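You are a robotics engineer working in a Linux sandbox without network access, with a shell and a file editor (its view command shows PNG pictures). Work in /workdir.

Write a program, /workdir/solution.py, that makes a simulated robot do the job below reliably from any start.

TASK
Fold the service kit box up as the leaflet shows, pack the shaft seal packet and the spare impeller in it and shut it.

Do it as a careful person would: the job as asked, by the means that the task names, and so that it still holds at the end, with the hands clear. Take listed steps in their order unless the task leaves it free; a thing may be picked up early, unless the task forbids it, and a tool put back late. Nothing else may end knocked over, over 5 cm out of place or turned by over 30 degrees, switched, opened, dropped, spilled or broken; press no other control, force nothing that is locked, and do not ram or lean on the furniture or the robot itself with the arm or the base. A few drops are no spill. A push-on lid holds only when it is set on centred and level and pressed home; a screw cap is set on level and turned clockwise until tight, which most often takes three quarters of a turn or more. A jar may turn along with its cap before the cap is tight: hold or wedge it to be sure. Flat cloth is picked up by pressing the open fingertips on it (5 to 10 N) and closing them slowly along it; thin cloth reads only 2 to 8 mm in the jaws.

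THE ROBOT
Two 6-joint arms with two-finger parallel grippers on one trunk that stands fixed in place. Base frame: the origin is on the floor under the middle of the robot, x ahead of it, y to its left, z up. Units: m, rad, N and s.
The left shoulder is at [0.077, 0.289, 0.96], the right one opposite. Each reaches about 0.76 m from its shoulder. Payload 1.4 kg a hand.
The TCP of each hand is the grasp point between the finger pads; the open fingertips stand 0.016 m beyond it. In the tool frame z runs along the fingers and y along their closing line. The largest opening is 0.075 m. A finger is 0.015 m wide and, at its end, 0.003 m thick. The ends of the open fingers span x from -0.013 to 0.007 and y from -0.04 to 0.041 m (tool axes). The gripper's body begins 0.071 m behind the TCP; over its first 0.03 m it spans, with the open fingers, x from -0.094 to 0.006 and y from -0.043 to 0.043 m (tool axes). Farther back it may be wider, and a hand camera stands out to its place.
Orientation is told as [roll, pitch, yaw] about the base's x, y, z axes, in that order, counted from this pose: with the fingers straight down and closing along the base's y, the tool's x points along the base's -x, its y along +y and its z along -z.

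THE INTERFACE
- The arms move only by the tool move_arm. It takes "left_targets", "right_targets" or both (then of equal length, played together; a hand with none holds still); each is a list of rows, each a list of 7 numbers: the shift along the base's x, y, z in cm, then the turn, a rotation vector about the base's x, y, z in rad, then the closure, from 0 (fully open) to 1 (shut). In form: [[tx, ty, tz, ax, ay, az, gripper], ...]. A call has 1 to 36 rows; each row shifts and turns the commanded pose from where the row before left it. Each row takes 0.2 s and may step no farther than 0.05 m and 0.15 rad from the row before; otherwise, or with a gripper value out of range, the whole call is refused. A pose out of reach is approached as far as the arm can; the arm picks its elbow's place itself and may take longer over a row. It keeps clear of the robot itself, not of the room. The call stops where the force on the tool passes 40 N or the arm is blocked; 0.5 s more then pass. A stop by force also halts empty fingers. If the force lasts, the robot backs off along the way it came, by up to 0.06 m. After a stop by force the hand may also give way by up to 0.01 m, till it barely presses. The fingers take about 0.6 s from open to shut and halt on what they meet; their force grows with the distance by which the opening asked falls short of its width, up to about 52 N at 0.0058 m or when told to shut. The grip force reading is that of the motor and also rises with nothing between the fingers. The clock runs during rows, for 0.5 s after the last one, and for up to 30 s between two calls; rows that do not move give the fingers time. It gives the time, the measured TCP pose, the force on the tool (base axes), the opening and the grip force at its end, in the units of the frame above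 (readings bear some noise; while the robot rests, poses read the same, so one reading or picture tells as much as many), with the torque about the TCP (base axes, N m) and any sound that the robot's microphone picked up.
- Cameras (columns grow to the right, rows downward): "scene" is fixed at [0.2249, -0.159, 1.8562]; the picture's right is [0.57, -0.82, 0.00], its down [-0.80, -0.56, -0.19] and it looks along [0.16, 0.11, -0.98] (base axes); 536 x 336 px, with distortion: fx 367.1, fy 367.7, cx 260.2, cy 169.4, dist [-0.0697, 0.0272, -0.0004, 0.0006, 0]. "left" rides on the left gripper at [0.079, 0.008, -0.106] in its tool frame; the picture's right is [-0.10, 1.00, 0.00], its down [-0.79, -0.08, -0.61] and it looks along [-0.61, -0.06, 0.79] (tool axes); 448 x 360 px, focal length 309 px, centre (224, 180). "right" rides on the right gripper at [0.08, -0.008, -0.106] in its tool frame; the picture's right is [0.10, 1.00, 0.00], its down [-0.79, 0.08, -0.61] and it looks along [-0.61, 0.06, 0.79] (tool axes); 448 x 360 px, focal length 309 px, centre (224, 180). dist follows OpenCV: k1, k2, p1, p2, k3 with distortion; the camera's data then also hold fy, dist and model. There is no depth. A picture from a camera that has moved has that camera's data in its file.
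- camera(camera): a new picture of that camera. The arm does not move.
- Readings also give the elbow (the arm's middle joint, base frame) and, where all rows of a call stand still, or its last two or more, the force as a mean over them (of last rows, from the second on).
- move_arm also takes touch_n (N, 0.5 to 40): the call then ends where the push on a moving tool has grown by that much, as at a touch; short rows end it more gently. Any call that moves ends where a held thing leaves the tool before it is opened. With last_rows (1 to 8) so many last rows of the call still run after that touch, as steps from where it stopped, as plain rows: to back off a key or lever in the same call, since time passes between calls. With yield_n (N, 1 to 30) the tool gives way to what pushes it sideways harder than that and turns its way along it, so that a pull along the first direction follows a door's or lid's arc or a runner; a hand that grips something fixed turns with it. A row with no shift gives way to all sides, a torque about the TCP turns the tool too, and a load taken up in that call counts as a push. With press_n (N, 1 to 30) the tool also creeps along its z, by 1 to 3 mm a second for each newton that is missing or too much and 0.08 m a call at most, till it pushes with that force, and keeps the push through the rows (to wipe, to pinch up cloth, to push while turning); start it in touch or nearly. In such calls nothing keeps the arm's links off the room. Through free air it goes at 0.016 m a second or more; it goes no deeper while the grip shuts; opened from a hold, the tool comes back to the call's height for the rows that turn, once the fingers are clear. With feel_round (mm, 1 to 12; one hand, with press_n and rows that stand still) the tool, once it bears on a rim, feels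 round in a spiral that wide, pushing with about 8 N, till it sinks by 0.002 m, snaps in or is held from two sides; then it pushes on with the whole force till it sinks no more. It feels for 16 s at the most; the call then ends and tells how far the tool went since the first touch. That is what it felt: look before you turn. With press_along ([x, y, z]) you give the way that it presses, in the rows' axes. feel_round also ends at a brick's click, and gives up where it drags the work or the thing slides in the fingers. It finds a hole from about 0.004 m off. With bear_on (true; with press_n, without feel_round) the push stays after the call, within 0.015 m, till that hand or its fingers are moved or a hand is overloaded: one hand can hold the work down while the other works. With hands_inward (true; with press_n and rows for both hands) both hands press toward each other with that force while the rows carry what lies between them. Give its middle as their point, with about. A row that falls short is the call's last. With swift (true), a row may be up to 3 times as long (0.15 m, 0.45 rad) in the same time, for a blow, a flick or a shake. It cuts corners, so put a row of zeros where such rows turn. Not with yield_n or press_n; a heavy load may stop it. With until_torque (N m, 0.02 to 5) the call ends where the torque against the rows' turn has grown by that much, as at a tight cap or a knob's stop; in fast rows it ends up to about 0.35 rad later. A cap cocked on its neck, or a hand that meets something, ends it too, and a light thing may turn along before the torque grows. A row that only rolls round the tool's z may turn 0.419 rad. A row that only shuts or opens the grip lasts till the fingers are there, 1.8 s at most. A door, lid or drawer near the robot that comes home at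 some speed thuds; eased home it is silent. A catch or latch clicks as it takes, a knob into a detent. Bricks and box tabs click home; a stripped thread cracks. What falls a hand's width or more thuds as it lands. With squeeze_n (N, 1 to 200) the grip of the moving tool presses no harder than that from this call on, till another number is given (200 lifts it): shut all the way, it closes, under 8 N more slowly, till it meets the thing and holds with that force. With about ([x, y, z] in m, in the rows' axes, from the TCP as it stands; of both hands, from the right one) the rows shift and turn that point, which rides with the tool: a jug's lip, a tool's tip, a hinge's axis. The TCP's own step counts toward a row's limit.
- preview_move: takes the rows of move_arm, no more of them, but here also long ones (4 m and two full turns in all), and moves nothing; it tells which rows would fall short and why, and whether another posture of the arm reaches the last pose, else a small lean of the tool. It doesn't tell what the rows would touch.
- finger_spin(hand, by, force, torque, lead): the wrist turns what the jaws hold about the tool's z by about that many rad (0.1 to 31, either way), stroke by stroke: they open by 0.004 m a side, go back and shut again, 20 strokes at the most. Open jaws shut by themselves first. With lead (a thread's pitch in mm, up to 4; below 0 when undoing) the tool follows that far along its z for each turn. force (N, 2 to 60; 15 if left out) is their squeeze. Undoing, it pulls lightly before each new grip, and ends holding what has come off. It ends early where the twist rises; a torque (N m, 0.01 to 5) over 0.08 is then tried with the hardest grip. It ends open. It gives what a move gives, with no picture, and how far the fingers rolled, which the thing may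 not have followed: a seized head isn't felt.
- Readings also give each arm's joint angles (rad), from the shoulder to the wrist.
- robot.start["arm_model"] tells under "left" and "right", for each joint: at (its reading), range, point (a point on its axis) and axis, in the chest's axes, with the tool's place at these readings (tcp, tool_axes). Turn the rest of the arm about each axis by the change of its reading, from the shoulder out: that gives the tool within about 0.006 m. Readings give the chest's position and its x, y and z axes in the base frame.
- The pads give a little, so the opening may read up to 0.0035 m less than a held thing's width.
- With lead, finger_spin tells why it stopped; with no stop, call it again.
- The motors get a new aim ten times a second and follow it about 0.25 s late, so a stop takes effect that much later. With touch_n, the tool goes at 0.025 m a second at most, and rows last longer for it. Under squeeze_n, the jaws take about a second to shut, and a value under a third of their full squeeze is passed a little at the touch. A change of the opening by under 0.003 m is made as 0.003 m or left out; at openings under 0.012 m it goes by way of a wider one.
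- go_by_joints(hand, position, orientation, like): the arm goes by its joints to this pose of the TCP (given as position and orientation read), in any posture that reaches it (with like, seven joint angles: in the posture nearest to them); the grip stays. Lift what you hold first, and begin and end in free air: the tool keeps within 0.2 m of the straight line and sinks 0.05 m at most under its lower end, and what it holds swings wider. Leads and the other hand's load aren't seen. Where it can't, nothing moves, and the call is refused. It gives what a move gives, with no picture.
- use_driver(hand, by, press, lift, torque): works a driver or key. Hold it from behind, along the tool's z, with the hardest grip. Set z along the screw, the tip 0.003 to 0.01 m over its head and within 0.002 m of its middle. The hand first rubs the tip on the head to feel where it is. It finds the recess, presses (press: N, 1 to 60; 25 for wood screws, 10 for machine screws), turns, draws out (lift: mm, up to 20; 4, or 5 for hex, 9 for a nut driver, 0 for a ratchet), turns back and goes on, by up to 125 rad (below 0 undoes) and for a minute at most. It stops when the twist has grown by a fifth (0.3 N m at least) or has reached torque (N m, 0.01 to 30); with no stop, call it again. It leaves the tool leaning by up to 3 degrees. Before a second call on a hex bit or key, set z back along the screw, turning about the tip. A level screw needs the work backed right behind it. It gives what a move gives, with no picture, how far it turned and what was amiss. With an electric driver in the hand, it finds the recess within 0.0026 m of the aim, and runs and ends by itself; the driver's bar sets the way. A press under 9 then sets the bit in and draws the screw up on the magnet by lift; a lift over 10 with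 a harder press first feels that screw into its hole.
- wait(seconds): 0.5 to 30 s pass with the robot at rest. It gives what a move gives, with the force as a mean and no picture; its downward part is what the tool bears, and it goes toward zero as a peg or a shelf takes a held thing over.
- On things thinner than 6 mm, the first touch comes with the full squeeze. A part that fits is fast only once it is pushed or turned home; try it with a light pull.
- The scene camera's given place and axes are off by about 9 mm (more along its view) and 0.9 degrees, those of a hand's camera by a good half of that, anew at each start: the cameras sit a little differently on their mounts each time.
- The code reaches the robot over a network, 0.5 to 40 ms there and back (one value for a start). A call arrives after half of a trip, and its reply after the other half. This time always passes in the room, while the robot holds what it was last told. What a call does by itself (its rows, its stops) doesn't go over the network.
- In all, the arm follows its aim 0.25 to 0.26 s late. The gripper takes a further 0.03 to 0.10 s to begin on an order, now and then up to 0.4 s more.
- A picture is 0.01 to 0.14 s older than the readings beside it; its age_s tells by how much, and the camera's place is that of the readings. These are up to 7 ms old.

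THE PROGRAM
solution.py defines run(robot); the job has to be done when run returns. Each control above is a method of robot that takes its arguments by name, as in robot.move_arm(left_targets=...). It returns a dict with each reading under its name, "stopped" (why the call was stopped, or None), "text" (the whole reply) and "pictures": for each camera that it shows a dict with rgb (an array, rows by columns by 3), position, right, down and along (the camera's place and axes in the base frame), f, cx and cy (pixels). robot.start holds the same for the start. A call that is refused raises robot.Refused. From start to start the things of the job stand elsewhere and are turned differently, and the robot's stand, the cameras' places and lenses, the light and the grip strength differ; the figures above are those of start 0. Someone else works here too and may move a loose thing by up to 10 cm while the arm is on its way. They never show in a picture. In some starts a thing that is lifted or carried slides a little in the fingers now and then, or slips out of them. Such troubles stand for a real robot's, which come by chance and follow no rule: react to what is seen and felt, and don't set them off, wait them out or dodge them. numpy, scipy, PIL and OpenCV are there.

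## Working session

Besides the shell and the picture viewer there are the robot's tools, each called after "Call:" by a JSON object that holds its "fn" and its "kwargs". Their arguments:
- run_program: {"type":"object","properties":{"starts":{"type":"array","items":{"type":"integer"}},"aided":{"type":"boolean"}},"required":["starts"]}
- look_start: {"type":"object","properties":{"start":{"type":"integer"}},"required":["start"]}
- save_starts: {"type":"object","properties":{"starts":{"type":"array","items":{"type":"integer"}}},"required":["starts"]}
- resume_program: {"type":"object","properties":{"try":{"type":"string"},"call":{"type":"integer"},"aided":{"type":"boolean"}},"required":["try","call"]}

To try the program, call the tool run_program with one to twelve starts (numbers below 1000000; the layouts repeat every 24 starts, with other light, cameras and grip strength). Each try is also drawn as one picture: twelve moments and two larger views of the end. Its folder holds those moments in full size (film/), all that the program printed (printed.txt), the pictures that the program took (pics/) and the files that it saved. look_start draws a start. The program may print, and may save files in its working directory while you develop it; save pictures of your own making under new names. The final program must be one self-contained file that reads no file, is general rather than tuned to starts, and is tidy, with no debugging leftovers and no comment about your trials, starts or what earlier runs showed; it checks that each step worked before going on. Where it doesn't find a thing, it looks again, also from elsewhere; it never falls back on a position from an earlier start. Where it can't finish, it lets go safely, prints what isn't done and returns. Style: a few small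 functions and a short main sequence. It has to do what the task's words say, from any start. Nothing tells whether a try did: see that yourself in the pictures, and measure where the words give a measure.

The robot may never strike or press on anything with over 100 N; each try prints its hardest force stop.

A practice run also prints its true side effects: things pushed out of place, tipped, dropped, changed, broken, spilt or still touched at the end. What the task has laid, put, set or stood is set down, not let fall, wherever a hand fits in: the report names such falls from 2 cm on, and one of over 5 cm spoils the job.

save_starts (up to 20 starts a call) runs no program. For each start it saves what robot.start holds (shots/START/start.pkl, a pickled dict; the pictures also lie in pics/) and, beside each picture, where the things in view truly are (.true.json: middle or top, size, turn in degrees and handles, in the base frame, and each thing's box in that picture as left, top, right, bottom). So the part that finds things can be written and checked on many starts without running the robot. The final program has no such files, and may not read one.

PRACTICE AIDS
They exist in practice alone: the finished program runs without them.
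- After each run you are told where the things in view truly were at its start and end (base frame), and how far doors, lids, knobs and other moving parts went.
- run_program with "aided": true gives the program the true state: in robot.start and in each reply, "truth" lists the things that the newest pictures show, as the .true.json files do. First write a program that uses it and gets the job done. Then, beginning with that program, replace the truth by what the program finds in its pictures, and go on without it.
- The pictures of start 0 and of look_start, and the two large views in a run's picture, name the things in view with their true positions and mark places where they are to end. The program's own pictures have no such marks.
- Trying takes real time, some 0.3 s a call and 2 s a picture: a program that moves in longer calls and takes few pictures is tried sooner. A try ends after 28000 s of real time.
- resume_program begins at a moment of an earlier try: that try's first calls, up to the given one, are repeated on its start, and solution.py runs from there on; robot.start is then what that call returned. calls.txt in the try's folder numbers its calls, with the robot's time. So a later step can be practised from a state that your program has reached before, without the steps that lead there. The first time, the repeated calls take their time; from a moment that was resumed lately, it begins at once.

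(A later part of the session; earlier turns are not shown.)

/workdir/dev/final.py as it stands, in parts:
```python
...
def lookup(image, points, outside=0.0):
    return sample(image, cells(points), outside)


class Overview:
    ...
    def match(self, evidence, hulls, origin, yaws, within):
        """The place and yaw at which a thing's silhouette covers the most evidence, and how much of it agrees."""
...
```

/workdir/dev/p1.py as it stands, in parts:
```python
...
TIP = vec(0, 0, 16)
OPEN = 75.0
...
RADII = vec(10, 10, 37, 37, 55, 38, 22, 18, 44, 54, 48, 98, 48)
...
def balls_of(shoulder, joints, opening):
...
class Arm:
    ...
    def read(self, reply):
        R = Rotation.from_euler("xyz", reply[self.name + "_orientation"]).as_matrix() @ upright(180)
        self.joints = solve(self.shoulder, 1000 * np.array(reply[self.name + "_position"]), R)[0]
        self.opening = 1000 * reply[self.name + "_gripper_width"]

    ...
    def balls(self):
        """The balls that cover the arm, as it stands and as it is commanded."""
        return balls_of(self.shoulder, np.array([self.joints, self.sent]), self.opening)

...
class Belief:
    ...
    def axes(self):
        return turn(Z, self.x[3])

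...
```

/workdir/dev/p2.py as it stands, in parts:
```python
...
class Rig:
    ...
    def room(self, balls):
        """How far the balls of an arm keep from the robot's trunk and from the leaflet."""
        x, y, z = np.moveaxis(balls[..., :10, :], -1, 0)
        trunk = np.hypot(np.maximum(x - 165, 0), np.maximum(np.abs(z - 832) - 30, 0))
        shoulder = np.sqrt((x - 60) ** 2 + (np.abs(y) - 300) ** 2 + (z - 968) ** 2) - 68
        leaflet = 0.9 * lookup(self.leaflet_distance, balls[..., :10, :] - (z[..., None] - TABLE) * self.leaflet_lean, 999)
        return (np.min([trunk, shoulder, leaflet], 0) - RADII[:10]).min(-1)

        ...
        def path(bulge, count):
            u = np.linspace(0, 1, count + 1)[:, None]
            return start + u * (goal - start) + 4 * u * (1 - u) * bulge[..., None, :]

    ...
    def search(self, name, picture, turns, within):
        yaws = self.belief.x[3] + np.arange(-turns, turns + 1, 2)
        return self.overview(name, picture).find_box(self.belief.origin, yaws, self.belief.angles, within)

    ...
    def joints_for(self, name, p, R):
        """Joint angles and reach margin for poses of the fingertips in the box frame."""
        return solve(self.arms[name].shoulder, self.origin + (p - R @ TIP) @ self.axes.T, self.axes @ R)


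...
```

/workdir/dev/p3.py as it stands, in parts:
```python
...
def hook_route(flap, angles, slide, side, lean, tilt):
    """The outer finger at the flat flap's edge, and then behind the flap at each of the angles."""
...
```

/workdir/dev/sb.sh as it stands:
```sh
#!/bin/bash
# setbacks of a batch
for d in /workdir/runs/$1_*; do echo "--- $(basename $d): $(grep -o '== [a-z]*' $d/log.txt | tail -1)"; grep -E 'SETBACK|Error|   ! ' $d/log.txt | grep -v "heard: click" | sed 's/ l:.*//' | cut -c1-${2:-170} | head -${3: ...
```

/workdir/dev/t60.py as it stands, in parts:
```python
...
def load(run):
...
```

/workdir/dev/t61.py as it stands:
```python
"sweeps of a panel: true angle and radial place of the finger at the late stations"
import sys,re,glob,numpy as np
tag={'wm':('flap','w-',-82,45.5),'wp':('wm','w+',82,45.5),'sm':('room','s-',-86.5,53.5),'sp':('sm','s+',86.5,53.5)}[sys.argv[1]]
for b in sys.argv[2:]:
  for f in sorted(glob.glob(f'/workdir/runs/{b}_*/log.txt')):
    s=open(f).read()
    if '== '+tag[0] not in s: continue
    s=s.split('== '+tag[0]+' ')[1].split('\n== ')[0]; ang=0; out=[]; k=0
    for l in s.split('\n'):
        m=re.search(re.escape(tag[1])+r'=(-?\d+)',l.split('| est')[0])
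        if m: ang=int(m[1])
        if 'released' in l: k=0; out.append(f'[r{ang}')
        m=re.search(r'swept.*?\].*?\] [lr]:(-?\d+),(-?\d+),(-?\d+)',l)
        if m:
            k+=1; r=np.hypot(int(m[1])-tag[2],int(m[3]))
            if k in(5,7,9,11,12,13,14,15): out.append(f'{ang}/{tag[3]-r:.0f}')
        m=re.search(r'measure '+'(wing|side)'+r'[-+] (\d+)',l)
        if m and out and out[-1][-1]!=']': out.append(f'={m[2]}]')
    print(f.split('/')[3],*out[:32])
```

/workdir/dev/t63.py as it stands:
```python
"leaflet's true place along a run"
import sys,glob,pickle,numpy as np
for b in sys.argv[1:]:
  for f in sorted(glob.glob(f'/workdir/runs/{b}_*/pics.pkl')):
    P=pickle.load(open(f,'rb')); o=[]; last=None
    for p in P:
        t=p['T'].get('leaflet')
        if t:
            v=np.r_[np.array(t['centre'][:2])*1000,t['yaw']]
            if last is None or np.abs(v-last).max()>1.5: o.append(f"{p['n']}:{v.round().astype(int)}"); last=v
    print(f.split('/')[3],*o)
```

```bash
cd /workdir/dev; sh sb.sh 131 130 6; python t61.py wm 131 | sed 's/\] \[r\(8[5-9]\|9[0-9]\|10[0-9]\) .*/]/' | cut -c1-160;  awk '/== flap/{f=1} /== wm/{f=0} f' ../runs/131_start1306/log.txt | grep -v -E '^look|^see' | cut -c1-150 | tail -32; tail -12 ../runs/131_start1306/log.txt | cut -c1-200
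```

```text
--- 131_start1300: == shut
407 SETBACK the wing- does not stay folded
--- 131_start1301: == shut
--- 131_start1302: == shut
   ! 297 ['stopped in row 10 (right hand): the held thing left the tool; the commanded pose is now the measured one']
362 SETBACK a flap could not be lifted
459 SETBACK the wing- does not stay folded
   ! 514 ['right hand out of reach, approached as far as the arm can: row 16 (row 16: the arm would meet the other arm; short by 0
514 SETBACK a move fell short
   ! 515 ['right hand out of reach, approached as far as the arm can: row 3 (row 3: the arm would meet the other arm; short by 0.0
--- 131_start1303: == shut
   ! 287 ['stopped in row 12 (right hand): the held thing left the tool; the commanded pose is now the measured one']
--- 131_start1304: == shut
   ! 283 ['stopped in row 5 (right hand): the held thing left the tool; the commanded pose is now the measured one']
429 SETBACK the wing- does not stay folded
483 SETBACK the wing- does not stay folded
--- 131_start1305: == shut
--- 131_start1306: == shut
381 SETBACK a flap could not be lifted
   ! 437 ['stopped in row 1 (right hand): the arm was blocked (hand on something outside); the commanded pose is now the measured 
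437 SETBACK a move was cut short: stopped in row 1 (right hand): the arm was blocked (hand on something outside); the commanded po
--- 131_start1307: == shut
   ! 285 ['stopped in row 3 (right hand): the held thing left the tool; the commanded pose is now the measured one']
   ! 402 ['stopped in row 21 (right hand): the arm was blocked (hand on something outside); the commanded pose is now the measured
402 SETBACK a move was cut short: stopped in row 21 (right hand): the arm was blocked (hand on something outside); the commanded p
   ! 417 ['stopped in row 21 (right hand): the arm was blocked (hand on something outside); the commanded pose is now the measured
417 SETBACK a move was cut short: stopped in row 21 (right hand): the arm was blocked (hand on something outside); the commanded p
   ! 476 ['the left forearm leant on something, up to 9 N']
--- 131_start1308: == shut
407 SETBACK the wing- does not stay folded
--- 131_start1309: == shut
--- 131_start1310: == shut
   ! 263 ['stopped in row 9 (right hand): the held thing left the tool; the commanded pose is now the measured one']
408 SETBACK the wing- does not stay folded
--- 131_start1311: == shut
   ! 311 ['stopped in row 9 (right hand): the held thing left the tool; the commanded pose is now the measured one']
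   ! 312 ['stopped in row 2 (right hand): the held thing left the tool; the commanded pose is now the measured one']
557 SETBACK the impeller is not in the jaws
131_start1300 [r0 0/13 0/13 0/13 0/14 0/17 0/15 =19] [r12 55/6 74/5 102/8 119/8 127/9 137/9 =90]
131_start1301 [r10 52/5 72/6 102/7 120/8 128/9 138/9 =90]
131_start1302 [r0 0/14 0/13 0/13 0/17 0/16 0/15 =28] [r0 0/14 0/15 0/13 0/16 0/15 0/11 =1] [r0 0/16 0/16 0/13 0/13 0/17 0/15 =25] [r17 53/9 65/11 94/9 114/10 12
131_start1303 [r7 40/3 89/2 103/8 106/19 118/19 130/20 =90]
131_start1304 [r0 0/15 0/13 0/13 0/17 0/15 0/13 =20] [r0 0/14 0/13 0/13 0/14 0/15 0/12 =20] [r20 51/7 66/9 96/7 120/8 125/10 139/10 =90]
131_start1305 [r7 44/4 89/2 102/7 111/14 120/16 138/16 =90]
131_start1306 [r53 53/-143 53/-134 53/-125 53/-105 53/-100 53/-93 =90] 53/-47 53/-60
131_start1307 [r9 41/3 90/1 107/2 110/12 121/15 141/15 =90]
131_start1308 [r0 0/15 0/15 0/13 0/16 0/15 0/13 =18] [r13 50/6 68/7 103/6 122/7 129/8 140/9 =90]
131_start1309 [r10 50/4 69/6 109/7 121/7 127/9 140/12 =90]
131_start1310 [r0 0/15 0/15 0/14 0/16 0/14 0/12 =7] [r10 52/4 81/5 94/9 116/11 124/12 137/12 =90]
131_start1311 [r17 49/8 70/9 97/8 116/9 126/9 135/9 =90]
413 == flap box[407  56 742] 24 t0 be-=88 s-=90 be+=88 s+=89 fr=90 fe-=90 tp=88 fe+=90 fl=77 in=91 | est[400.1  56.5 741.7  23.5] s-=91 s+=91 fe-=90 f
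bring wing- [400.1  56.5  23.5] [511.8   9.5  35.7]
slide left 1.4 [-86.5   9.6  26.5] [ 83.7 -87.6   0. ] 12
419 nipped l:-86,11,26 P-0,-0,-0 w2.3 g25
420 hold l:-86,11,26 P-0,-0,-0 w2.3 g24
421 slid l:-5,-94,27 P0,0,1 w2.3 g24 box[517   7 744] 35 t0
share 1.79 right (-8, 0, -12, -28) hold [ 80.  220.    4.2] [-1.5  1.5 -9.8] [-6.9  6.9  2.1]
428 hold l:80,220,0 P0,0,-17 w75.1 g0
431 at edge r:-126,202,-0 P6,1,-4 w74.9 g3
432 lifted 1 -61 r:-42,198,49 P1,1,-2 w74.3 g0 w-=7
433 at edge r:-125,204,0 P6,1,-4 w74.9 g3
434 lifted 16 -33 r:-72,203,37 P5,0,-1 w74.7 g2 w-=108
435 at edge r:-94,204,1 P2,0,-0 w74.5 g1 w-=63
436 lifted 33 10 r:-80,202,14 P9,-0,1 w75.1 g4 box[518   7 747] 36 t4 w-=82 w+=4
   ! 437 ['stopped in row 1 (right hand): the arm was blocked (hand on something outside); the commanded pose is now the measured one']
437 SETBACK a move was cut short: stopped in row 1 (right hand): the arm was blocked (hand on something outside); the commanded pose is now the measur
again [525.9  14.6 740. ] 31.486541395597477 0.9
peer right 0.86 [270.   0.]
coarse 105.0 search 0.0 0.0 1.8
measure wing- 105
595 swept [ 0.  78.1 43. ] [-0.3  2.2  0.4] l:3,76,43 P-0,-1,-1 w0.0 g0
595 swept [  0.  -64.6  57.7] [-0.9 -2.2  0.1] r:2,-63,55 P-2,-1,-2 w40.1 g2
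595 held r:2,-63,55 P-2,-1,-2 w40.1 g2
595 tucked r:2,-63,55 P-2,-1,-2 w40.1 g2
596 shifted r:0,-34,66 P-1,-0,0 w56.5 g0 ld=84 fl=95
598 pressed r:2,-30,53 P0,-1,-9 w56.5 g0 ld=90 fl=91
inside packet [-34.1  -2.3  -1.9] 0.0 1
peer right 0.95 [195.   0.]
coarse 85.0 search 0.68 0.69 0.0
look right 0.69 [-0.8  1.1 -0.4]
measure lid 85
605 == shut box[422  49 741] 8 t0 bk=90 be-=90 s-=89 ld=85 be+=90 s+=89 fr=90 w-=-11 fe-=90 tp=88 w+=93 fe+=90 fl=94 in=91 | est[417.5  48.1 741.9   7. ] s-=94 s+=94 fe-=90 fe+=90 be-=90 be+=89 fr=89 
```

```bash
cd /workdir/dev; for s in 1300 1308 1310 1304 1302; do echo "-- $s"; awk '/== flap/{f=1} /== wm/{f=0} f' ../runs/131_start$s/log.txt | grep -E 'share|at edge|lifted|dwelt|released|SETB|measure' | cut -c1-120 | head -9; done
```

```text
-- 1300
share 1.86 right (-20, 0, 0, -28) hold [ 80.  220.    4.2] [-1.8  1.  -9.8] [-8.5  4.9  2.1]
360 at edge r:-125,190,-1 P6,1,-4 w75.0 g1
361 lifted 46 9 r:-121,189,22 P9,-0,2 w75.0 g0 box[495   6 746] 38 t3 w-=13 w+=3
362 dwelt r:-121,188,22 P10,-0,2 w75.0 g0
363 released r:-138,194,1 P0,1,-3 w75.0 g0 box[495   6 742] 38 t0 w-=0 w+=0
measure wing- 19
407 SETBACK the wing- does not stay folded l:66,474,190 P0,0,-2 w75.0 g0
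measure wing- 0
share 1.81 right (-8, 0, -12, -28) hold [ 80.  220.    4.2] [-1.5  1.5 -9.8] [-6.9  6.9  2.1]
-- 1308
share 1.85 right (-20, 0, 0, -28) hold [ 80.  220.    4.2] [-1.8  1.  -9.8] [-8.5  4.9  2.1]
360 at edge r:-124,189,1 P5,1,-3 w75.0 g0
361 lifted 46 10 r:-120,188,22 P10,-1,1 w75.0 g0 box[507   2 746] 37 t3 w-=13 w+=3
362 dwelt r:-120,187,22 P10,-0,1 w75.0 g1
363 released r:-140,193,1 P0,0,-1 w75.0 g0 box[507   2 742] 37 t0 w-=-0 w+=0
measure wing- 18
407 SETBACK the wing- does not stay folded l:50,480,187 P1,0,-2 w75.0 g0
measure wing- 0
share 1.77 right (-8, 0, -12, -28) hold [ 80.  220.    4.2] [-1.5  1.5 -9.8] [-6.9  6.9  2.1]
-- 1310
share 1.85 right (-20, 0, 0, -28) hold [ 80.  220.    4.2] [-1.8  1.  -9.8] [-8.5  4.9  2.1]
361 at edge r:-125,191,-0 P6,1,-5 w75.0 g0
362 lifted 46 9 r:-121,189,22 P10,-0,1 w75.0 g1 box[483   6 746] 38 t3 w+=3 w-=14
363 dwelt r:-121,189,22 P10,-0,1 w75.0 g1
364 released r:-138,194,0 P0,1,-2 w74.8 g0 box[484   6 742] 38 t0 w+=0 w-=0
measure wing- 7
408 SETBACK the wing- does not stay folded l:62,479,192 P0,0,-5 w75.0 g0
measure wing- 0
share 1.77 right (-8, 0, -12, -28) hold [ 80.  220.    4.2] [-1.5  1.5 -9.8] [-6.9  6.9  2.1]
-- 1304
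share 1.83 right (-20, 0, -6, -28) hold [ 80.  220.    4.2] [-1.8  1.  -9.8] [-8.5  4.9  2.1]
381 at edge r:-125,190,-0 P6,1,-3 w75.0 g0
382 lifted 45 11 r:-121,188,21 P9,-0,1 w75.0 g0 box[518  15 746] 36 t3 w-=14 w+=3
384 dwelt r:-121,187,20 P10,-0,1 w75.0 g0
385 released r:-140,195,2 P0,1,-2 w75.0 g0 box[519  15 742] 37 t0 w-=-0 w+=0
measure wing- 20
429 SETBACK the wing- does not stay folded l:28,486,192 P0,0,-3 w75.0 g0
measure wing- 16
share 1.73 right (-8, 0, -12, -28) hold [ 80.  220.    4.2] [-1.5  1.5 -9.8] [-6.9  6.9  2.1]
-- 1302
share 1.84 right (-20, 0, 0, -28) hold [ 80.  220.    4.2] [-1.8  1.  -9.8] [-8.5  4.9  2.1]
412 at edge r:-125,191,1 P6,1,-4 w74.9 g0
413 lifted 46 9 r:-121,189,21 P9,-1,2 w74.9 g0 box[501   6 745] 37 t2 w+=2 w-=14
414 dwelt r:-121,189,21 P9,-1,2 w74.9 g0
415 released r:-139,194,2 P1,1,-2 w74.9 g0 box[502   6 742] 37 t0 w+=0 w-=-0
measure wing- 28
459 SETBACK the wing- does not stay folded l:51,480,191 P1,1,-5 w74.9 g0
measure wing- 0
share 1.8 right (4, 180, 0, -28) hold [ 80.  205.    5.4] [-3.9 -1.1 -9.1] [-8.8 -2.4  4.1]
```

```bash
cd /workdir/dev; cat > t66.py <<'E'
"lifts of a panel by choice"
import sys,re,glob,collections,numpy as np
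tag={'wm':('flap','w-'),'wp':('wm','w+'),'sm':('room','s-'),'sp':('sm','s+'),'fl':('bm','fl'),'fr':('ep','fr')}[sys.argv[1]]
R=collections.defaultdict(list)
for b in sys.argv[2:]:
  for f in sorted(glob.glob(f'/workdir/runs/{b}_*/log.txt')):
    s=open(f).read()
    if '== '+tag[0] not in s or 'fits' not in s and f[-12:-8] in('1211','1216'): continue
    s=s.split('== '+tag[0]+' ')[1].split('\n== ')[0]; s=re.split(r'\n\d+ == ',s)[0]; ang=0; cur=None
    for l in s.split('\n'):
        m=re.search(re.escape(tag[1])+r'=(-?\d+)',l.split('| est')[0])
        if m: ang=int(m[1])
        m=re.match(r'share \S+ (\w+) \((.*?)\)',l)
        if m: cur=[] ; key=(m[1][0],)+tuple(m[2].split(', ')[:3]); start=ang
        if cur is None: continue
        m=re.search(r'lifted (-?\d+) (-?\d+)',l)
        if m: cur.append(f'{m[1]}/{m[2]}:{ang}')
        if 'dwelt' in l: cur.append(f'd{ang}')
        if 'released' in l or 'SETBACK' in l:
            if cur and start<8: R[key].append(' '.join(cur)+(f' r{ang}' if 'released' in l else ' BLK' if 'blocked' in l else ' X'))
            cur=None
for k in sorted(R): print(k,len(R[k]),' | '.join(R[k])[:900])
E
python t66.py wm 124 127 128 129 130 131
```

```text
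('r', '-20', '0', '-6') 26 -0/-58:9 19/-29:101 X | 45/3:35 d35 r15 | 44/2:37 d37 r17 | 45/10:18 d19 r4 | 40/20:11 d11 r0 | 42/9:27 d27 r10 | 44/7:29 d29 r12 | 44/12:16 d20 r5 | 43/10:25 d25 r9 | 45/9:20 d23 r6 | 43/10:24 d27 r10 | 43/9:25 d25 r9 | 43/8:27 d27 r10 | 45/8:23 d24 r8 | 45/5:31 d31 r13 | 42/14:15 BLK | 44/7:30 d30 r12 | 43/9:26 d26 r10 | 44/8:26 d31 r12 | 42/13:20 d24 r8 | 43/-5:48 d48 r24 | 43/9:26 d26 r10 | 42/12:20 d22 r7 | 45/11:14 d14 r0 | 44/10:22 d22 r7 | 43/10:22 d27 r10
('r', '-20', '0', '0') 4 46/9:13 d13 r0 | 46/9:14 d14 r0 | 46/10:13 d13 r0 | 46/9:14 d14 r0
('r', '-8', '0', '-12') 8 39/18:12 d12 r0 | 42/0:44 d44 r22 | 42/10:25 d28 r11 | 0/-62:0 42/11:23 d28 r10 | 43/11:22 d30 r12 | 1/-61:7 16/-33:108 33/10:82 BLK | 44/5:30 d32 r13 | 43/11:23 d27 r10
('r', '-8', '0', '-6') 7 42/14:15 BLK | 43/2:39 d39 r18 | 43/10:24 d24 r9 | 44/2:35 d35 r16 | 43/12:18 d23 r7 | 45/-0:38 d38 r17 | 44/1:37 d39 r17
('r', '-8', '0', '0') 2 44/3:36 d36 r16 | 45/11:13 d13 r0
('r', '4', '0', '-18') 3 40/18:14 d15 r1 | 44/-0:41 d41 r20 | 37/3:25 d25 r9
('r', '4', '180', '0') 1 46/11:6 d6 r0
```

```bash
cd /workdir/dev; cat > e1.py <<'E'
s=open('t66.py').read()
s=s.replace("""key=(m[1][0],)+tuple(m[2].split(', ')[:3]); start=ang""","""key=(m[1][0],)+tuple(m[2].split(', ')[:3]); start=ang
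        if m and HOLD:
            v=[np.array(x.split(),float) for x in re.findall(r'\\[(.*?)\\]',l)]; y=np.cross(v[1],v[2])/100; key=(v[0][0],v[0][1],round(v[0][0]-37.5*abs(y[0])),round(v[0][1]+37.5*abs(y[1])))""")
s=s.replace("R=collections","import os; HOLD=os.environ.get('HOLD')\nR=collections")
open('t66.py','w').write(s)
E
python e1.py; HOLD=1 python t66.py wm 124 127 128 129 130 131 | sed 's/np.float64//g'; HOLD=1 python t66.py wp 130 131| sed 's/np.float64//g' | cut -c1-500;  HOLD=1 python t66.py fl 130 131| sed 's/np.float64//g' | cut -c1-400
```

```text
((60.0), (205.0), 50, 241) 1 45/-0:38 d38 r17
((60.0), (220.0), 27, 239) 1 40/18:14 d15 r1
((60.0), (220.0), 33, 247) 1 37/3:25 d25 r9
((60.0), (220.0), 41, 253) 1 42/0:44 d44 r22
((80.0), (185.0), 53, 212) 2 40/20:11 d11 r0 | 39/18:12 d12 r0
((80.0), (205.0), 61, 238) 11 -0/-58:9 19/-29:101 X | 45/3:35 d35 r15 | 44/2:37 d37 r17 | 44/7:29 d29 r12 | 44/12:16 d20 r5 | 43/10:25 d25 r9 | 45/8:23 d24 r8 | 44/7:30 d30 r12 | 43/12:18 d23 r7 | 42/13:20 d24 r8 | 42/12:20 d22 r7
((80.0), (205.0), 70, 241) 1 46/11:6 d6 r0
((80.0), (220.0), 47, 239) 1 42/9:27 d27 r10
((80.0), (220.0), 53, 247) 20 45/10:18 d19 r4 | 45/9:20 d23 r6 | 43/10:24 d27 r10 | 43/9:25 d25 r9 | 43/8:27 d27 r10 | 45/5:31 d31 r13 | 42/14:15 BLK | 42/10:25 d28 r11 | 43/9:26 d26 r10 | 0/-62:0 42/11:23 d28 r10 | 44/8:26 d31 r12 | 43/-5:48 d48 r24 | 43/11:22 d30 r12 | 43/9:26 d26 r10 | 44/-0:41 d41 r20 | 44/10:22 d22 r7 | 1/-61:7 16/-33:108 33/10:82 BLK | 44/5:30 d32 r13 | 43/10:22 d27 r10 | 43/11:23 d27 r10
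((80.0), (220.0), 61, 253) 12 42/14:15 BLK | 43/2:39 d39 r18 | 44/3:36 d36 r16 | 43/10:24 d24 r9 | 44/2:35 d35 r16 | 46/9:13 d13 r0 | 46/9:14 d14 r0 | 45/11:13 d13 r0 | 45/11:14 d14 r0 | 46/10:13 d13 r0 | 46/9:14 d14 r0 | 44/1:37 d39 r17
((-30.0), (197.0), -67, 197) 13 43/6:32 d32 r13 | 44/6:31 d31 r13 | 44/5:33 d33 r14 | 43/5:33 d33 r14 | 44/8:27 d27 r10 | 44/4:33 d33 r14 | 43/7:29 d29 r12 | 44/5:32 d32 r14 | 43/6:31 d31 r12 | 43/8:29 d29 r11 | 45/2:36 d36 r16 | 45/4:34 d34 r15 | 43/6:31 d35 r14
((-30.0), (197.0), -46, 224) 2 44/1:37 d37 r17 | 42/1:38 d38 r17
((-30.0), (215.0), -67, 215) 7 44/1:38 d38 r17 | 43/7:29 d29 r12 | 43/8:28 d28 r11 | 43/7:29 d29 r12 | 44/5:32 d32 r14 | -5/-35:5 41/-3:48 d74 r38 | 44/5:32 d32 r14
((-10.0), (197.0), -45, 197) 1 44/8:27 d27 r10
((-10.0), (215.0), -45, 215) 1 44/0:40 d40 r19
((-40.0), (165.0), -67, 192) 23 44/-4:42 d42 r20 | 43/-2:40 d40 r19 | 43/-3:42 d42 r20 | 13/-29:4 37/-5:42 d42 r20 | 13/-30:0 10/-30:1 41/-5:44 d75 r37 | 43/2:33 d35 r14 | 44/-2:39 d39 r18 | 41/1:33 d33 r14 | 43/-2:39 d39 r18 | 8/-33:0 5/-33:0 41/-3:40 d40 r19 | 44/2:35 d35 r15 | 15/-26:2 11/-27:2 34/-8:42 d42 r20 | 43/-2:40 d40 r18 | 43/-1:37 d37 r17 | 14/-27:7 26/-17:77 X | 10/-31:4 41/-3:45 d45
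((0.0), (165.0), -19, 198) 1 45/-0:36 d36 r16
```

```bash
cd /workdir/dev; cat t42.py; ls ../runs/131_start1306/pics | grep -v json | tail -42 | tr '\n' ' '; grep -n 'camera' ../runs/131_start1306/calls.txt | tail -30 | cut -c1-60 | tr '\n' ';'; sed -n '/def see_box/,/^    def [a-z_]*(self/p' p1.py
```

```text
import sys,pickle,numpy as np,cv2
run=sys.argv[1]; ns=list(map(int,sys.argv[2:]))
P=pickle.load(open(f'/workdir/runs/{run}/pics.pkl','rb'))
ims=[]
for p in P:
    if p['n'] in ns:
        im=cv2.resize(p['pic']['rgb'][...,::-1].copy(),(448,360)); cv2.putText(im,f"{p['n']} {p['cam']}",(5,20),0,0.7,(0,0,255),2); ims.append(im)
while len(ims)%3: ims.append(ims[0]*0)
cv2.imwrite('/workdir/dev/out/m.png',np.vstack([np.hstack(ims[i:i+3]) for i in range(0,len(ims),3)]))
print([p['n'] for p in P if min(ns)-10<p['n']<max(ns)+10])
376_right.png 382_left.png 394_left.png 400_left.png 403_right.png 415_right.png 420_right.png 423_left.png 431_scene.png 433_left.png 436_right.png 439_left.png 457_left.png 462_scene.png 463_scene.png 465_left.png 472_left.png 475_left.png 478_right.png 491_scene.png 493_right.png 497_right.png 500_left.png 523_left.png 527_scene.png 528_scene.png 530_left.png 537_left.png 540_right.png 542_right.png 548_left.png 575_left.png 580_right.png 584_right.png 589_right.png 593_right.png 597_right.png 602_right.png 606_right.png 609_left.png 655_scene.png 657_right.png 410:410 827.8 s camera;414:414 837.5 s camera;415:415 837.9 s camera;417:417 841.6 s camera;424:424 855.8 s camera;427:427 864.7 s camera;430:430 872.0 s camera;442:442 911.3 s camera;444:444 916.2 s camera;448:448 926.2 s camera;451:451 937.4 s camera;473:473 974.7 s camera;477:477 984.5 s camera;478:478 984.9 s camera;480:480 989.2 s camera;487:487 1003.3 s camera;490:490 1011.0 s camera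;492:492 1012.4 s camera;498:498 1022.6 s camera;524:524 1087.9 s camera;528:528 1094.6 s camera;532:532 1105.0 s camera;537:537 1113.5 s camera;541:541 1121.6 s camera;545:545 1132.7 s camera;550:550 1141.4 s camera;554:554 1149.0 s camera;556:556 1150.8 s camera;601:601 1231.7 s camera;603:603 1235.1 s camera;    def see_box(self, name, picture, guess=None):
        """Fit the box's outline to a hand camera's picture. Returns the share of the outline that agrees.

        The fit sets out from the guess, if there is one, for where the box shows in this picture.
        """
        n = len(self.x)
        drift = np.zeros(n)
        drift[self.CAL[name]][:6] = 0.04 * DEG
        drift[self.ANGLES] = 2.0 * (np.abs(self.angles) > 10) * (np.diag(self.cov)[self.ANGLES] < 9)
        prior = np.r_[self.x, np.zeros(6)]
        information = np.linalg.inv(np.pad(self.cov + np.diag(drift ** 2), (0, 6))
                                    + np.diag(np.r_[np.zeros(n), [0.6] * 3, [0.12 * DEG] * 3] ** 2))
        state, cov = prior.copy(), np.linalg.inv(information)
        if guess is not None:
            state[[0, 1, 3]] = self.x[[0, 1, 3]] = guess
            cov /= 9
        view = self.hand_view(name, picture)
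        hidden = covered(view, hand_hulls(self.arms[name])[:3] + hand_hulls(self.arms[other(name)]), 8).astype(np.float32)
        brown = np.minimum(tones(view)[0], 0.55)
        for shrink in (1, 0.8, 0.6, 0.4, 0.25, 0.15, 0.08, 0.04, 0.02):
            view = self.hand_view(name, picture, state[n:])
            points, uv, normal, panel = self.visible_edges(view, hidden)
            if len(points) < 10:
                break
            pixel, H = self.motion_in(view, name, points)
            _, _, creases, axes = self.folded()
            H[..., :3] = pixel
            H[..., 3] = np.einsum("nij,nj->ni", pixel, np.cross(Z, points - self.origin)) * DEG
            swing = np.cross(axes, points[:, None] - creases) * MOVES[panel][..., None] * DEG
            H[..., self.ANGLES][..., 1:] = np.einsum("nij,nkj->nik", pixel, swing[:, 1:])
            H = np.einsum("ni,nik->nk", normal, H)
            reach = np.clip(3 * shrink * np.sqrt(np.sum(H @ cov * H, 1)), 3, 60)
            offset, strength = nearest_edge(brown, hidden, uv, normal, reach)
            found = strength > 0.1
            step = np.zeros(n + 6)
            for k in range(10):
                scale = np.maximum(0.7, reach * (1 if k < 2 else 0.2))
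                weight = found / (1 + ((offset - H @ step) / scale) ** 2) ** 2 / (reach / 2) ** 2
                total = information + (H.T * weight) @ H
                step = np.linalg.solve(total, (H.T * weight) @ offset - information @ (state - prior))
            state += step
            self.x[:] = state[:n]
        else:
            agree = found & (np.abs(offset - H @ step) < 1.5)
            self.last_fit = view, uv, agree  # dev
            if agree.mean() > 0.4:
                self.cov = np.linalg.inv(total)[:n, :n]
                return agree.mean()
        self.x[:] = prior[:n]
        return 0.0


def nearest_edge(image, hidden, uv, normal, reach):
    """Offset and size of the clearest drop in the image along each normal, near ones preferred."""
    steps = np.arange(-reach.max() - 2, reach.max() + 2.1, 0.5)
    line = uv[:, None] + normal[:, None] * steps[:, None]
    values, blocked = sample(image, line), sample(hidden, line, 1) > 0
    drop = np.where(blocked[:, :-6] | blocked[:, 6:], 0, values[:, :-6] - values[:, 6:])
    steps = steps[3:-3]
    away = np.abs(steps) / reach[:, None]
    best = np.clip(np.where(away <= 1, drop * (1 - 0.4 * away), -1).argmax(1), 1, len(steps) - 2)
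    around = [drop[np.arange(len(uv)), best + k] for k in (-1, 0, 1)]
    return steps[best] + 0.5 * peak(*around), around[1]
```

```bash
cd /workdir/dev; python t42.py 131_start1306 442 444 448 451 473 603; grep -n -A12 'measure wing- 105' ../runs/131_start1306/log.txt | cut -c1-260 | head -16
```

```text
[442, 444, 448, 451, 473, 477, 478, 480, 487, 490, 492, 498, 524, 528, 532, 537, 541, 545, 550, 554, 556, 601, 603]
334:measure wing- 105
335-446 == wm box[528  13 741] 31 t0 be-=88 s-=89 be+=88 s+=89 fr=90 w-=53 fe-=90 tp=88 fe+=90 fl=77 in=91 | est[512.2   7.5 741.5  35.5] s-=92 s+=92 fe-=90 fe+=90 be-=90 be+=90 fr=87 tp=90 in=90 fl=79 w-=105
336-share 0.43 left (4, 180, -24, -28) hold [-30. 197.   3.] [ 2.8  4.8 -8.3] [-8.7  5.  -0. ]
337-search 0.54 0.57 0.0
338-look right 0.57 [ 8.   1.9 -5. ]
339-449 hold r:-35,197,-3 P1,-0,-14 w0.0 g1
340-look left 0.92 [1.  0.1 0.3]
341-452 at edge l:124,220,1 P-5,-0,-5 w75.1 g0
342-453 lifted 42 1 l:112,222,28 P-9,-0,-2 w75.1 g1 w+=38
343-454 dwelt l:112,222,28 P-9,-0,-2 w75.1 g0
344-455 released l:138,221,1 P0,-0,0 w75.1 g0 w+=17
345-456 swept [125.  219.    4.4] [0. 0. 0.] l:127,221,4 P-0,-0,-0 w75.1 g0
346-457 swept [122.5 219.   11.1] [ 0.2  0.  -0.5] l:115,220,14 P-4,-1,-1 w75.1 g0 w+=32
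```

View /workdir/dev/out/m.png

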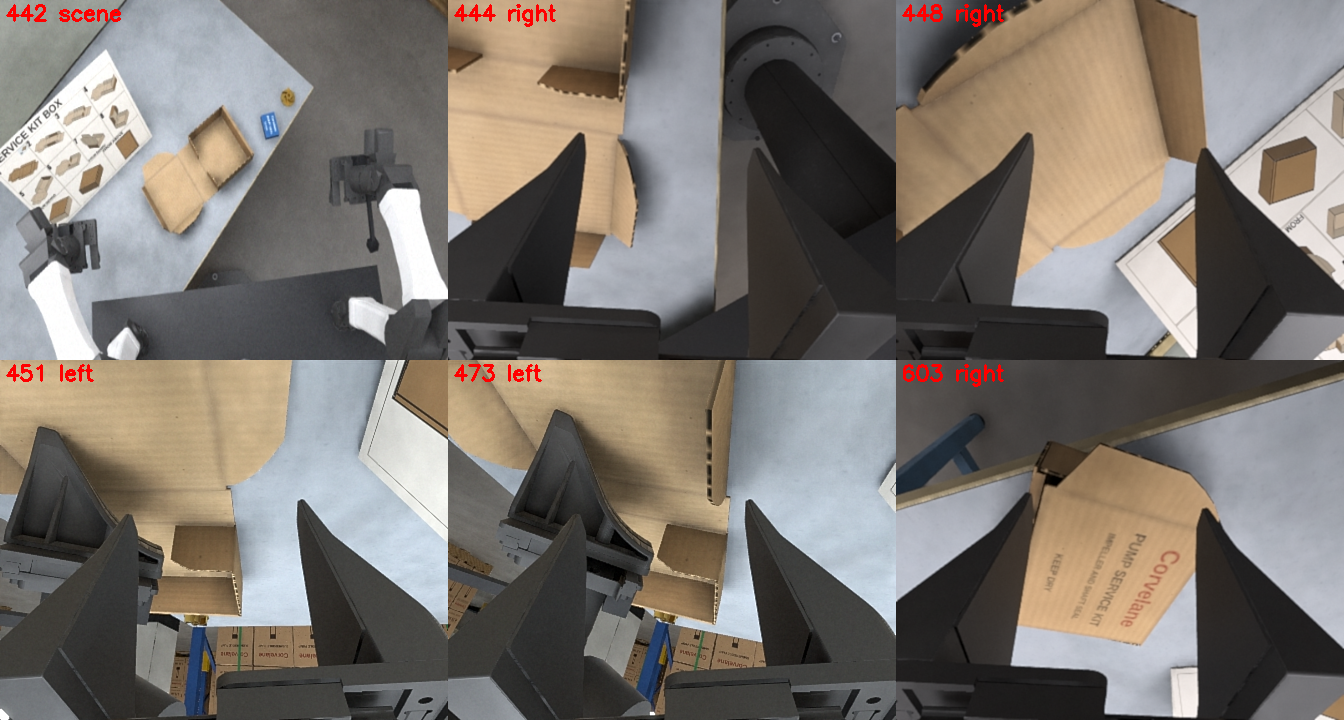

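```bash
cd /workdir/dev; cat > t67.py <<'E'
"share of the outline at measurements; finger's place at edges"
import sys,re,glob,collections,numpy as np
R=collections.defaultdict(list); E=collections.defaultdict(list)
for b in sys.argv[1:]:
  for f in sorted(glob.glob(f'/workdir/runs/{b}_*/log.txt')):
    s=open(f).read()
    if 'fits' not in s and f[-12:-8] in('1211','1216'): continue
    L=s.split('\n'); st=''
    for i,l in enumerate(L):
        m=re.search(r'== (\w+)',l)
        if m: st=m[1]
        m=re.match(r'measure (.*) (-?\d+)',l)
        if m:
            k=re.search(r'look \w+ ([\d.]+)',L[i-1])
            if k: R[m[1]].append(float(k[1]))
        m=re.search(r'at edge [lr]:(-?\d+),(-?\d+),(-?\d+)',l)
        if m:
            x,y=int(m[1]),int(m[2]); E[st].append(round({'room':140+x,'sm':140-x,'flap':127.5+x,'wm':127.5-x,'bm':316.7-y}.get(st,185.8+y)))
for k,v in R.items(): print(k,len(v),np.sort(v)[:7],np.median(v))
for k,v in E.items(): print(k,len(v),np.median(v),np.sort(v)[-14:])
E
python t67.py 124 127 128 129 130 131
```

```text
side- 44 [0.84 0.84 0.89 0.89 0.91 0.91 0.92] 0.96
side+ 42 [0.68 0.8  0.81 0.82 0.82 0.83 0.83] 0.92
front ear- 42 [0.68 0.72 0.75 0.78 0.8  0.81 0.81] 0.915
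front ear+ 42 [0.75 0.78 0.79 0.81 0.82 0.82 0.82] 0.86
front 50 [0.7  0.71 0.83 0.84 0.84 0.87 0.9 ] 0.96
back ear+ 41 [0.7  0.77 0.82 0.83 0.83 0.85 0.85] 0.93
back ear- 41 [0.8  0.82 0.82 0.83 0.84 0.84 0.86] 0.9
flap 48 [0.   0.   0.5  0.5  0.61 0.62 0.71] 0.91
wing- 103 [0.   0.57 0.71 0.73 0.73 0.74 0.75] 0.88
wing+ 41 [0.58 0.76 0.77 0.8  0.81 0.83 0.84] 0.88
back 41 [0.78 0.78 0.8  0.81 0.83 0.84 0.85] 0.9
lid 41 [0.69 0.89 0.89 0.9  0.91 0.91 0.92] 0.95
room 45 2.0 [3 3 3 3 3 3 3 3 3 3 3 4 4 5]
sm 46 3.0 [4 4 4 4 4 4 4 4 4 5 5 5 5 5]
ep 63 3.0 [4 4 4 5 5 5 5 5 5 5 5 5 6 6]
bm 69 3.0 [4 4 4 4 4 5 5 6 6 6 7 7 7 8]
flap 67 4.0 [ 4  4  4  4  4  4  4  4  4  4  4  4 34 34]
wm 43 4.0 [4 4 4 4 4 4 4 4 4 4 4 4 4 4]
```

```bash
cd /workdir/dev; grep -h 'measure lid' ../runs/12[4-9]_*/log.txt ../runs/13[01]_*/log.txt | awk '{print $3}' | sort -n | uniq -c | tr '\n' ';'; grep -h ' pressed ' ../runs/131_*/log.txt | sed -E 's/.*[lr]:(-?[0-9]+),(-?[0-9]+),(-?[0-9]+).*/\3/' | tr '\n' ' '; grep -n -B3 -A6 'a move fell short' ../runs/131_start1302/log.txt | cut -c1-190 | head -30; grep -B4 'forearm leant' ../runs/131_start1307/log.txt | cut -c1-150; grep -B8 -A3 'impeller is not in the jaws' ../runs/131_start1311/log.txt | cut -c1-150
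```

```text
      1 82;      2 84;      1 85;      9 89;     28 90;      3 91;49 49 50 47 48 50 53 51 50 50 49 49 353-486 held r:-57,220,24 P0,-0,-0 w25.8 g0
354-513 held r:-64,218,2 P7,0,-17 w25.8 g0
355-   ! 514 ['right hand out of reach, approached as far as the arm can: row 16 (row 16: the arm would meet the other arm; short by 0.007 m and 0.0 rad)']
356:514 SETBACK a move fell short l:80,206,1 P-1,-0,-18 w74.9 g0
357-   ! 515 ['right hand out of reach, approached as far as the arm can: row 3 (row 3: the arm would meet the other arm; short by 0.01 m and 0.0 rad)']
358-again [500.6   2.4 740. ] 38.9407519354635 0.95
359-peer left 0.84 [90. 12.]
360-coarse 0.0 look left 0.92 [-1.1 -1.7 -0.3]
361-measure wing- 1
362-share 1.9 right (-8, 0, 0, -18) hold [ 80.  220.    4.2] [-1.8  1.  -9.8] [-8.5  4.9  2.1]
look left 0.91 [-1.3 -0.2 -0. ]
473 at edge l:124,191,-1 P-5,0,-3 w75.0 g0
474 lifted 43 8 l:117,188,22 P-10,-0,2 w75.0 g0 w+=29
475 dwelt l:117,188,22 P-10,-0,2 w75.0 g1
   ! 476 ['the left forearm leant on something, up to 9 N']
look right 0.9 [-1.2  0.4 -0. ]
inside packet [33.7  0.5 -3.4] 0.88 -1
553 == pk box[424  48 741] 8 t0 be-=88 s-=90 w-=91 bk=41 fe-=90 fr=90 fl=71 be+=88 tp=81 s+=89 w+=91 fe+=90 in=98 | est[419.   47.9 743.4   8.8] s-=90
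carry impeller right 1.13 [ -48.3 -307.9    1. ] [ 1.7 -0.  -9.8] [-41.8   3.    4. ] [-9.8  0.  -1.7]
see impeller right [ 407.1 -261.8] 0 0.71
carry impeller right 1.13 [ -58.  -304.2    1. ] [ 1.7 -0.  -9.8] [-41.8   3.    4. ] [-9.8  0.  -1.7]
556 down r:-64,-305,-2 P0,0,-1 w75.0 g0
557 gripped r:-63,-306,-2 P-0,0,2 w0.0 g42
557 SETBACK the impeller is not in the jaws l:-114,394,187 P0,-0,-0 w74.7 g0
again [422.7  44.2 740. ] 8.826148862537304 0.83
see impeller scene [ 337.5 -216.6] 0 0.98
carry impeller right 1.14 [-120.  -249.5    1. ] [ 1.5 -0.9 -9.8] [-41.8   3.    4. ] [-9.8  0.  -1.7]
```

```bash
cd /workdir/dev; grep -l 'leant' ../runs/1[23][0-9]_*/log.txt | tr '\n' ' '; grep -B16 -A3 'forearm leant' ../runs/131_start1307/log.txt | cut -c1-200; python t63.py 131 | cut -c1-150; ls ../runs/131_start1307/; cat devkit.py | head -60
```

```text
../runs/131_start1307/log.txt bring wing+ [468.3 -60.5  38.9] [434.5 -69.8  25.1]
see packet scene [ 528.9 -262.7] 0 0.87
see impeller scene [ 581.1 -184.2] 0 0.89
slide left 1.41 [-86.5  48.   26.5] [-32.2  14.1   0. ] -14
look left 0.77 [0.1 0.2 0.1]
461 nipped l:-88,51,21 P0,0,1 w2.3 g28
462 hold l:-87,51,21 P0,0,1 w2.3 g27
463 slid l:-105,85,24 P-0,0,2 w2.3 g28 box[445 -79 742] 24 t0
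look left 0.83 [-0.2 -2.  -0.7]
share 1.0 left (-20, 180, 6, -18) hold [-30.  197.    3.5] [ 1.5 -0.9 -9.8] [ -0.1 -10.    0.9]
look right 0.75 [0.2 1.3 0. ]
470 hold r:-32,198,3 P1,-0,-18 w0.0 g0
look left 0.91 [-1.3 -0.2 -0. ]
473 at edge l:124,191,-1 P-5,0,-3 w75.0 g0
474 lifted 43 8 l:117,188,22 P-10,-0,2 w75.0 g0 w+=29
475 dwelt l:117,188,22 P-10,-0,2 w75.0 g1
   ! 476 ['the left forearm leant on something, up to 9 N']
476 released l:140,193,6 P1,0,-3 w75.0 g0 w+=11
477 swept [125.  195.    2.6] [0. 0. 0.] l:128,196,1 P-0,-0,-0 w75.0 g0
478 swept [122.5 195.    9.3] [ 0.1  0.  -0.1] l:120,194,10 P-5,0,1 w75.0 g0 w+=24
131_start1300 3:[651 378 -28]
131_start1301 3:[541 438 -33]
131_start1302 35:[708 472 -52]
131_start1303 316:[789 272 -93]
131_start1304 3:[593 562 -32]
131_start1305 3:[555 391 -41]
131_start1306 3:[549 477 -54]
131_start1307 3:[592 266 -40]
131_start1308 3:[631 402 -39]
131_start1309 3:[483 451 -26]
131_start1310 3:[621 453 -39]
131_start1311 35:[ 851  114 -104]
calls.txt
film
film.png
log.txt
pics
pics.pkl
printed.txt
solution.py
import sys,os,pickle,glob,time,numpy as np,cv2
np.set_printoptions(precision=1,suppress=True,linewidth=220)
SHORT={'left side':'side-','right side':'side+','left front ear':'front ear-','right front ear':'front ear+','left back ear':'back ear-','right back ear':'back ear+',
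 'front wall':'front','wall top':'top','inner wall':'inner','back wall':'back','lid':'lid','lid flap':'flap','left lid wing':'wing-','right lid wing':'wing+'}
AB={'side-':'s-','side+':'s+','front ear-':'fe-','front ear+':'fe+','back ear-':'be-','back ear+':'be+','front':'fr','top':'tp','inner':'in','back':'bk','lid':'ld','flap':'fl','wing-':'w-','wing+':'w+'}
class Spy:
    "wraps the robot: counts calls, keeps the truth"
    def __init__(s,robot):
        s.r=robot; s.start=robot.start; s.Refused=robot.Refused; s.T={}; s.n=0; s.pics=[]; s.take(robot.start)
    def take(s,r):
        if 'clock' in r: s.clock=r['clock']
        if 'left_position' in r: s.last=r
        t=r.get('truth',[]); t=t if isinstance(t,list) else t['things']
        for x in t: n=x['name'].replace('service kit box ',''); s.T[SHORT.get(n,n)]=x
    def __getattr__(s,k):
        f=getattr(s.r,k)
        def g(**kw):
            r=f(**kw); s.n+=1; s.take(r)
            if k!='preview_move':
                odd=[l for l in r['text'].split('\n') if l and not l.startswith(('stops so far','left_','right_','clock','chest','left joints','right joints'))]
                if odd and k!='camera': print('   !',s.n,str(odd)[:300])
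            if k=='camera': s.pics.append(dict(n=s.n,cam=kw['camera'],pic=r['pictures'][kw['camera']],r={a:b for a,b in s.last.items() if a.startswith(('left_','right_'))},T=dict(s.T)))
            return r
        return g
    def ang(s,n): return s.T[n]['now']
    def box(s): b=s.T['service kit box']; return np.array(b['centre'])*1000,b['yaw']
def show(rig,tag,hands='',est=False):
    s=rig.robot; o=[f'{s.n} {tag}']
    for h,a in rig.arms.items():
        if h[0] in hands: o.append(f"{h[0]}:"+'%.0f,%.0f,%.0f'%tuple(rig.at(h)[0])+' P%.0f,%.0f,%.0f'%tuple(rig.push(h))+f" w{a.opening:.1f} g{s.last[h+'_grasp_force']:.0f}")
    if 'service kit box' in s.T:
        c,y=s.box(); b=np.r_[c,y,s.T['service kit box']['tilt']]; old=s.__dict__.setdefault('old',{})
        if est or np.abs(b-old.get('b',0)).max()>2.5: o.append(f"box{c.round().astype(int)} {y:.0f} t{b[4]:.0f}"); old['b']=b
        for n,t in s.T.items():
            if 'now' in t and (abs(t['now']-old.get(n,0))>1 or est and abs(t['now'])>1.5): o.append(f"{AB[n]}={t['now']:.0f}"); old[n]=t['now']
    if est: o.append(f"| est{rig.belief.x[:4]} "+' '.join(f"{AB[n]}={rig.belief.angle(n):.0f}" for n in AB if abs(rig.belief.angle(n))>0.9))
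    print(*o)
def key(r): return f"{r['clock']:.1f}_"+'_'.join(f'{v:.3f}' for v in list(r['left_position'])+list(r['right_position']))
def staged(robot,Rig,stages):
    "runs the stages; after each one a checkpoint is saved, which a resumed run picks up"
    sys.stdout=open('log.txt','w',buffering=1)
    spy=Spy(robot); first=0; rig=None
    if robot.start['clock']>0:
        best=None
        for f in glob.glob('/workdir/dev/ck/*.key'):
            v=np.loadtxt(f); d=abs(v[0]-spy.clock)*0.003+np.abs(v[1:]-np.r_[spy.last['left_position'],spy.last['right_position']]).sum()
            if best is None or d<best[0]: best=(d,f)
        print('resume',best); rig,name,spy.T,spy.n=pickle.load(open(best[1][:-4]+'.pkl','rb')); rig.robot=spy; spy.take(robot.start); rig.note(robot.start)
        for h,a in rig.arms.items(): a.cal=rig.belief.x[rig.belief.CAL[h]]; a.rewind(a.state())
        first=[f.__name__ for f in stages].index(name)+1
    else: rig=Rig(spy)
    try:
        for f in stages[first:]:
            f(rig); spy.take(spy.wait(seconds=0.5)); show(rig,'== '+f.__name__,est=True)
            rig.robot=None; p=f"/workdir/dev/ck/{os.path.basename(os.getcwd())}_{f.__name__}"
            pickle.dump((rig,f.__name__,spy.T,spy.n),open(p+'.pkl','wb')); rig.robot=spy
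            np.savetxt(p+'.key',np.r_[spy.clock,spy.last['left_position'],spy.last['right_position']])
    except Exception:
        import traceback; print(traceback.format_exc()[-1500:]); show(rig,'failed','lr',True)
    pickle.dump(spy.pics,open('pics.pkl','wb'))
```

```bash
cd /workdir/dev; python t42.py 131_start1307 469 472 >/dev/null; cat > e2.py <<'E'
import pickle,sys
sys.path.insert(0,'/workdir'); import solution
from p6 import *
np.set_printoptions(precision=0,suppress=True,linewidth=200)
g=pickle.load(open('ck/131_start1307_wp.pkl','rb'))[0]
for h,a in g.arms.items(): a.cal=g.belief.x[g.belief.CAL[h]]
print(g.belief.pose, RADII)
fl=FLAPS['wing+']; e,=hook_route(fl,(),-20,180,6,-18)
P=pickle.load(open('/workdir/runs/131_start1307/pics.pkl','rb')); r=[p for p in P if p['n']==472][0]['r']
jr=np.array(r['right_joint angles']); print(r['left_elbow'],r['right_elbow'])
g.arms['right'].read(r); br=g.arms['right'].balls()
for off in (0*Z,12*X+38*Z,12*X+2*Z):
    j,_=g.joints_for('left',e.place+off+e.axes@(TIP-e.point),e.axes); b=balls_of(g.arms['left'].shoulder,j,OPEN)
    print('room',g.room(b),'gap',(cdist(b,br.reshape(-1,3))-RADII[:,None]-np.tile(RADII,len(br.reshape(-1,3))//len(RADII))).min(1))
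print(b.T); print(lookup(g.leaflet_distance,b))
L=GRID[g.leaflet][:,:2]; print(cv2.boxPoints(cv2.minAreaRect(L.astype(np.float32))), g.leaflet_lean*100)
E
python e2.py; grep -n 'BALLS\|RADII' p1.py | head
```

```text
[435. -69.  25.] [10. 10. 37. 37. 55. 38. 22. 18. 44. 54. 48. 98. 48.]
[0.265, 0.191, 1.117] [0.1729, -0.0741, 1.0859]
room 46.628787994384766 gap [125.  52. 104.  45.  73.  89.  51.  84. 137. 108.  28.  29.  46.]
room 50.70384216308594 gap [127.  56. 113.  57.  76. 108.  54.  86. 159. 121.  43.  39.  50.]
room 37.792762756347656 gap [136.  64. 115.  55.  83. 101.  61.  95. 150. 118.  35.  25.  45.]
[[ 480.  412.  499.  436.  481.  485.  430.  455.  555.  501.  409.  313.  183.]
 [ 167.  135.  135.  105.  100.  108.  225.  168.   74.   99.  141.  185.  244.]
 [ 756.  766.  810.  818.  843.  903.  897.  886.  927. 1000. 1039. 1163. 1025.]]
[ 47. 114.  60. 122.  98.  89.  33.  61.  72.  86. 111. 137. 195.]
[[332. 716.]
 [332.  72.]
 [996.  72.]
 [996. 716.]] [27. 30. -0.]
224:BALLS = np.array([[0, 38, 6], [0, -38, 6], [-31, 35, -51], [-31, -35, -51], [-52, 0, -82], [-40, 0, -142],
226:RADII = vec(10, 10, 37, 37, 55, 38, 22, 18, 44, 54, 48, 98, 48)
235:    hand = tcp[..., None, :] + (opening / OPEN * Y + X + Z) * BALLS @ R.swapaxes(-1, -2)
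```

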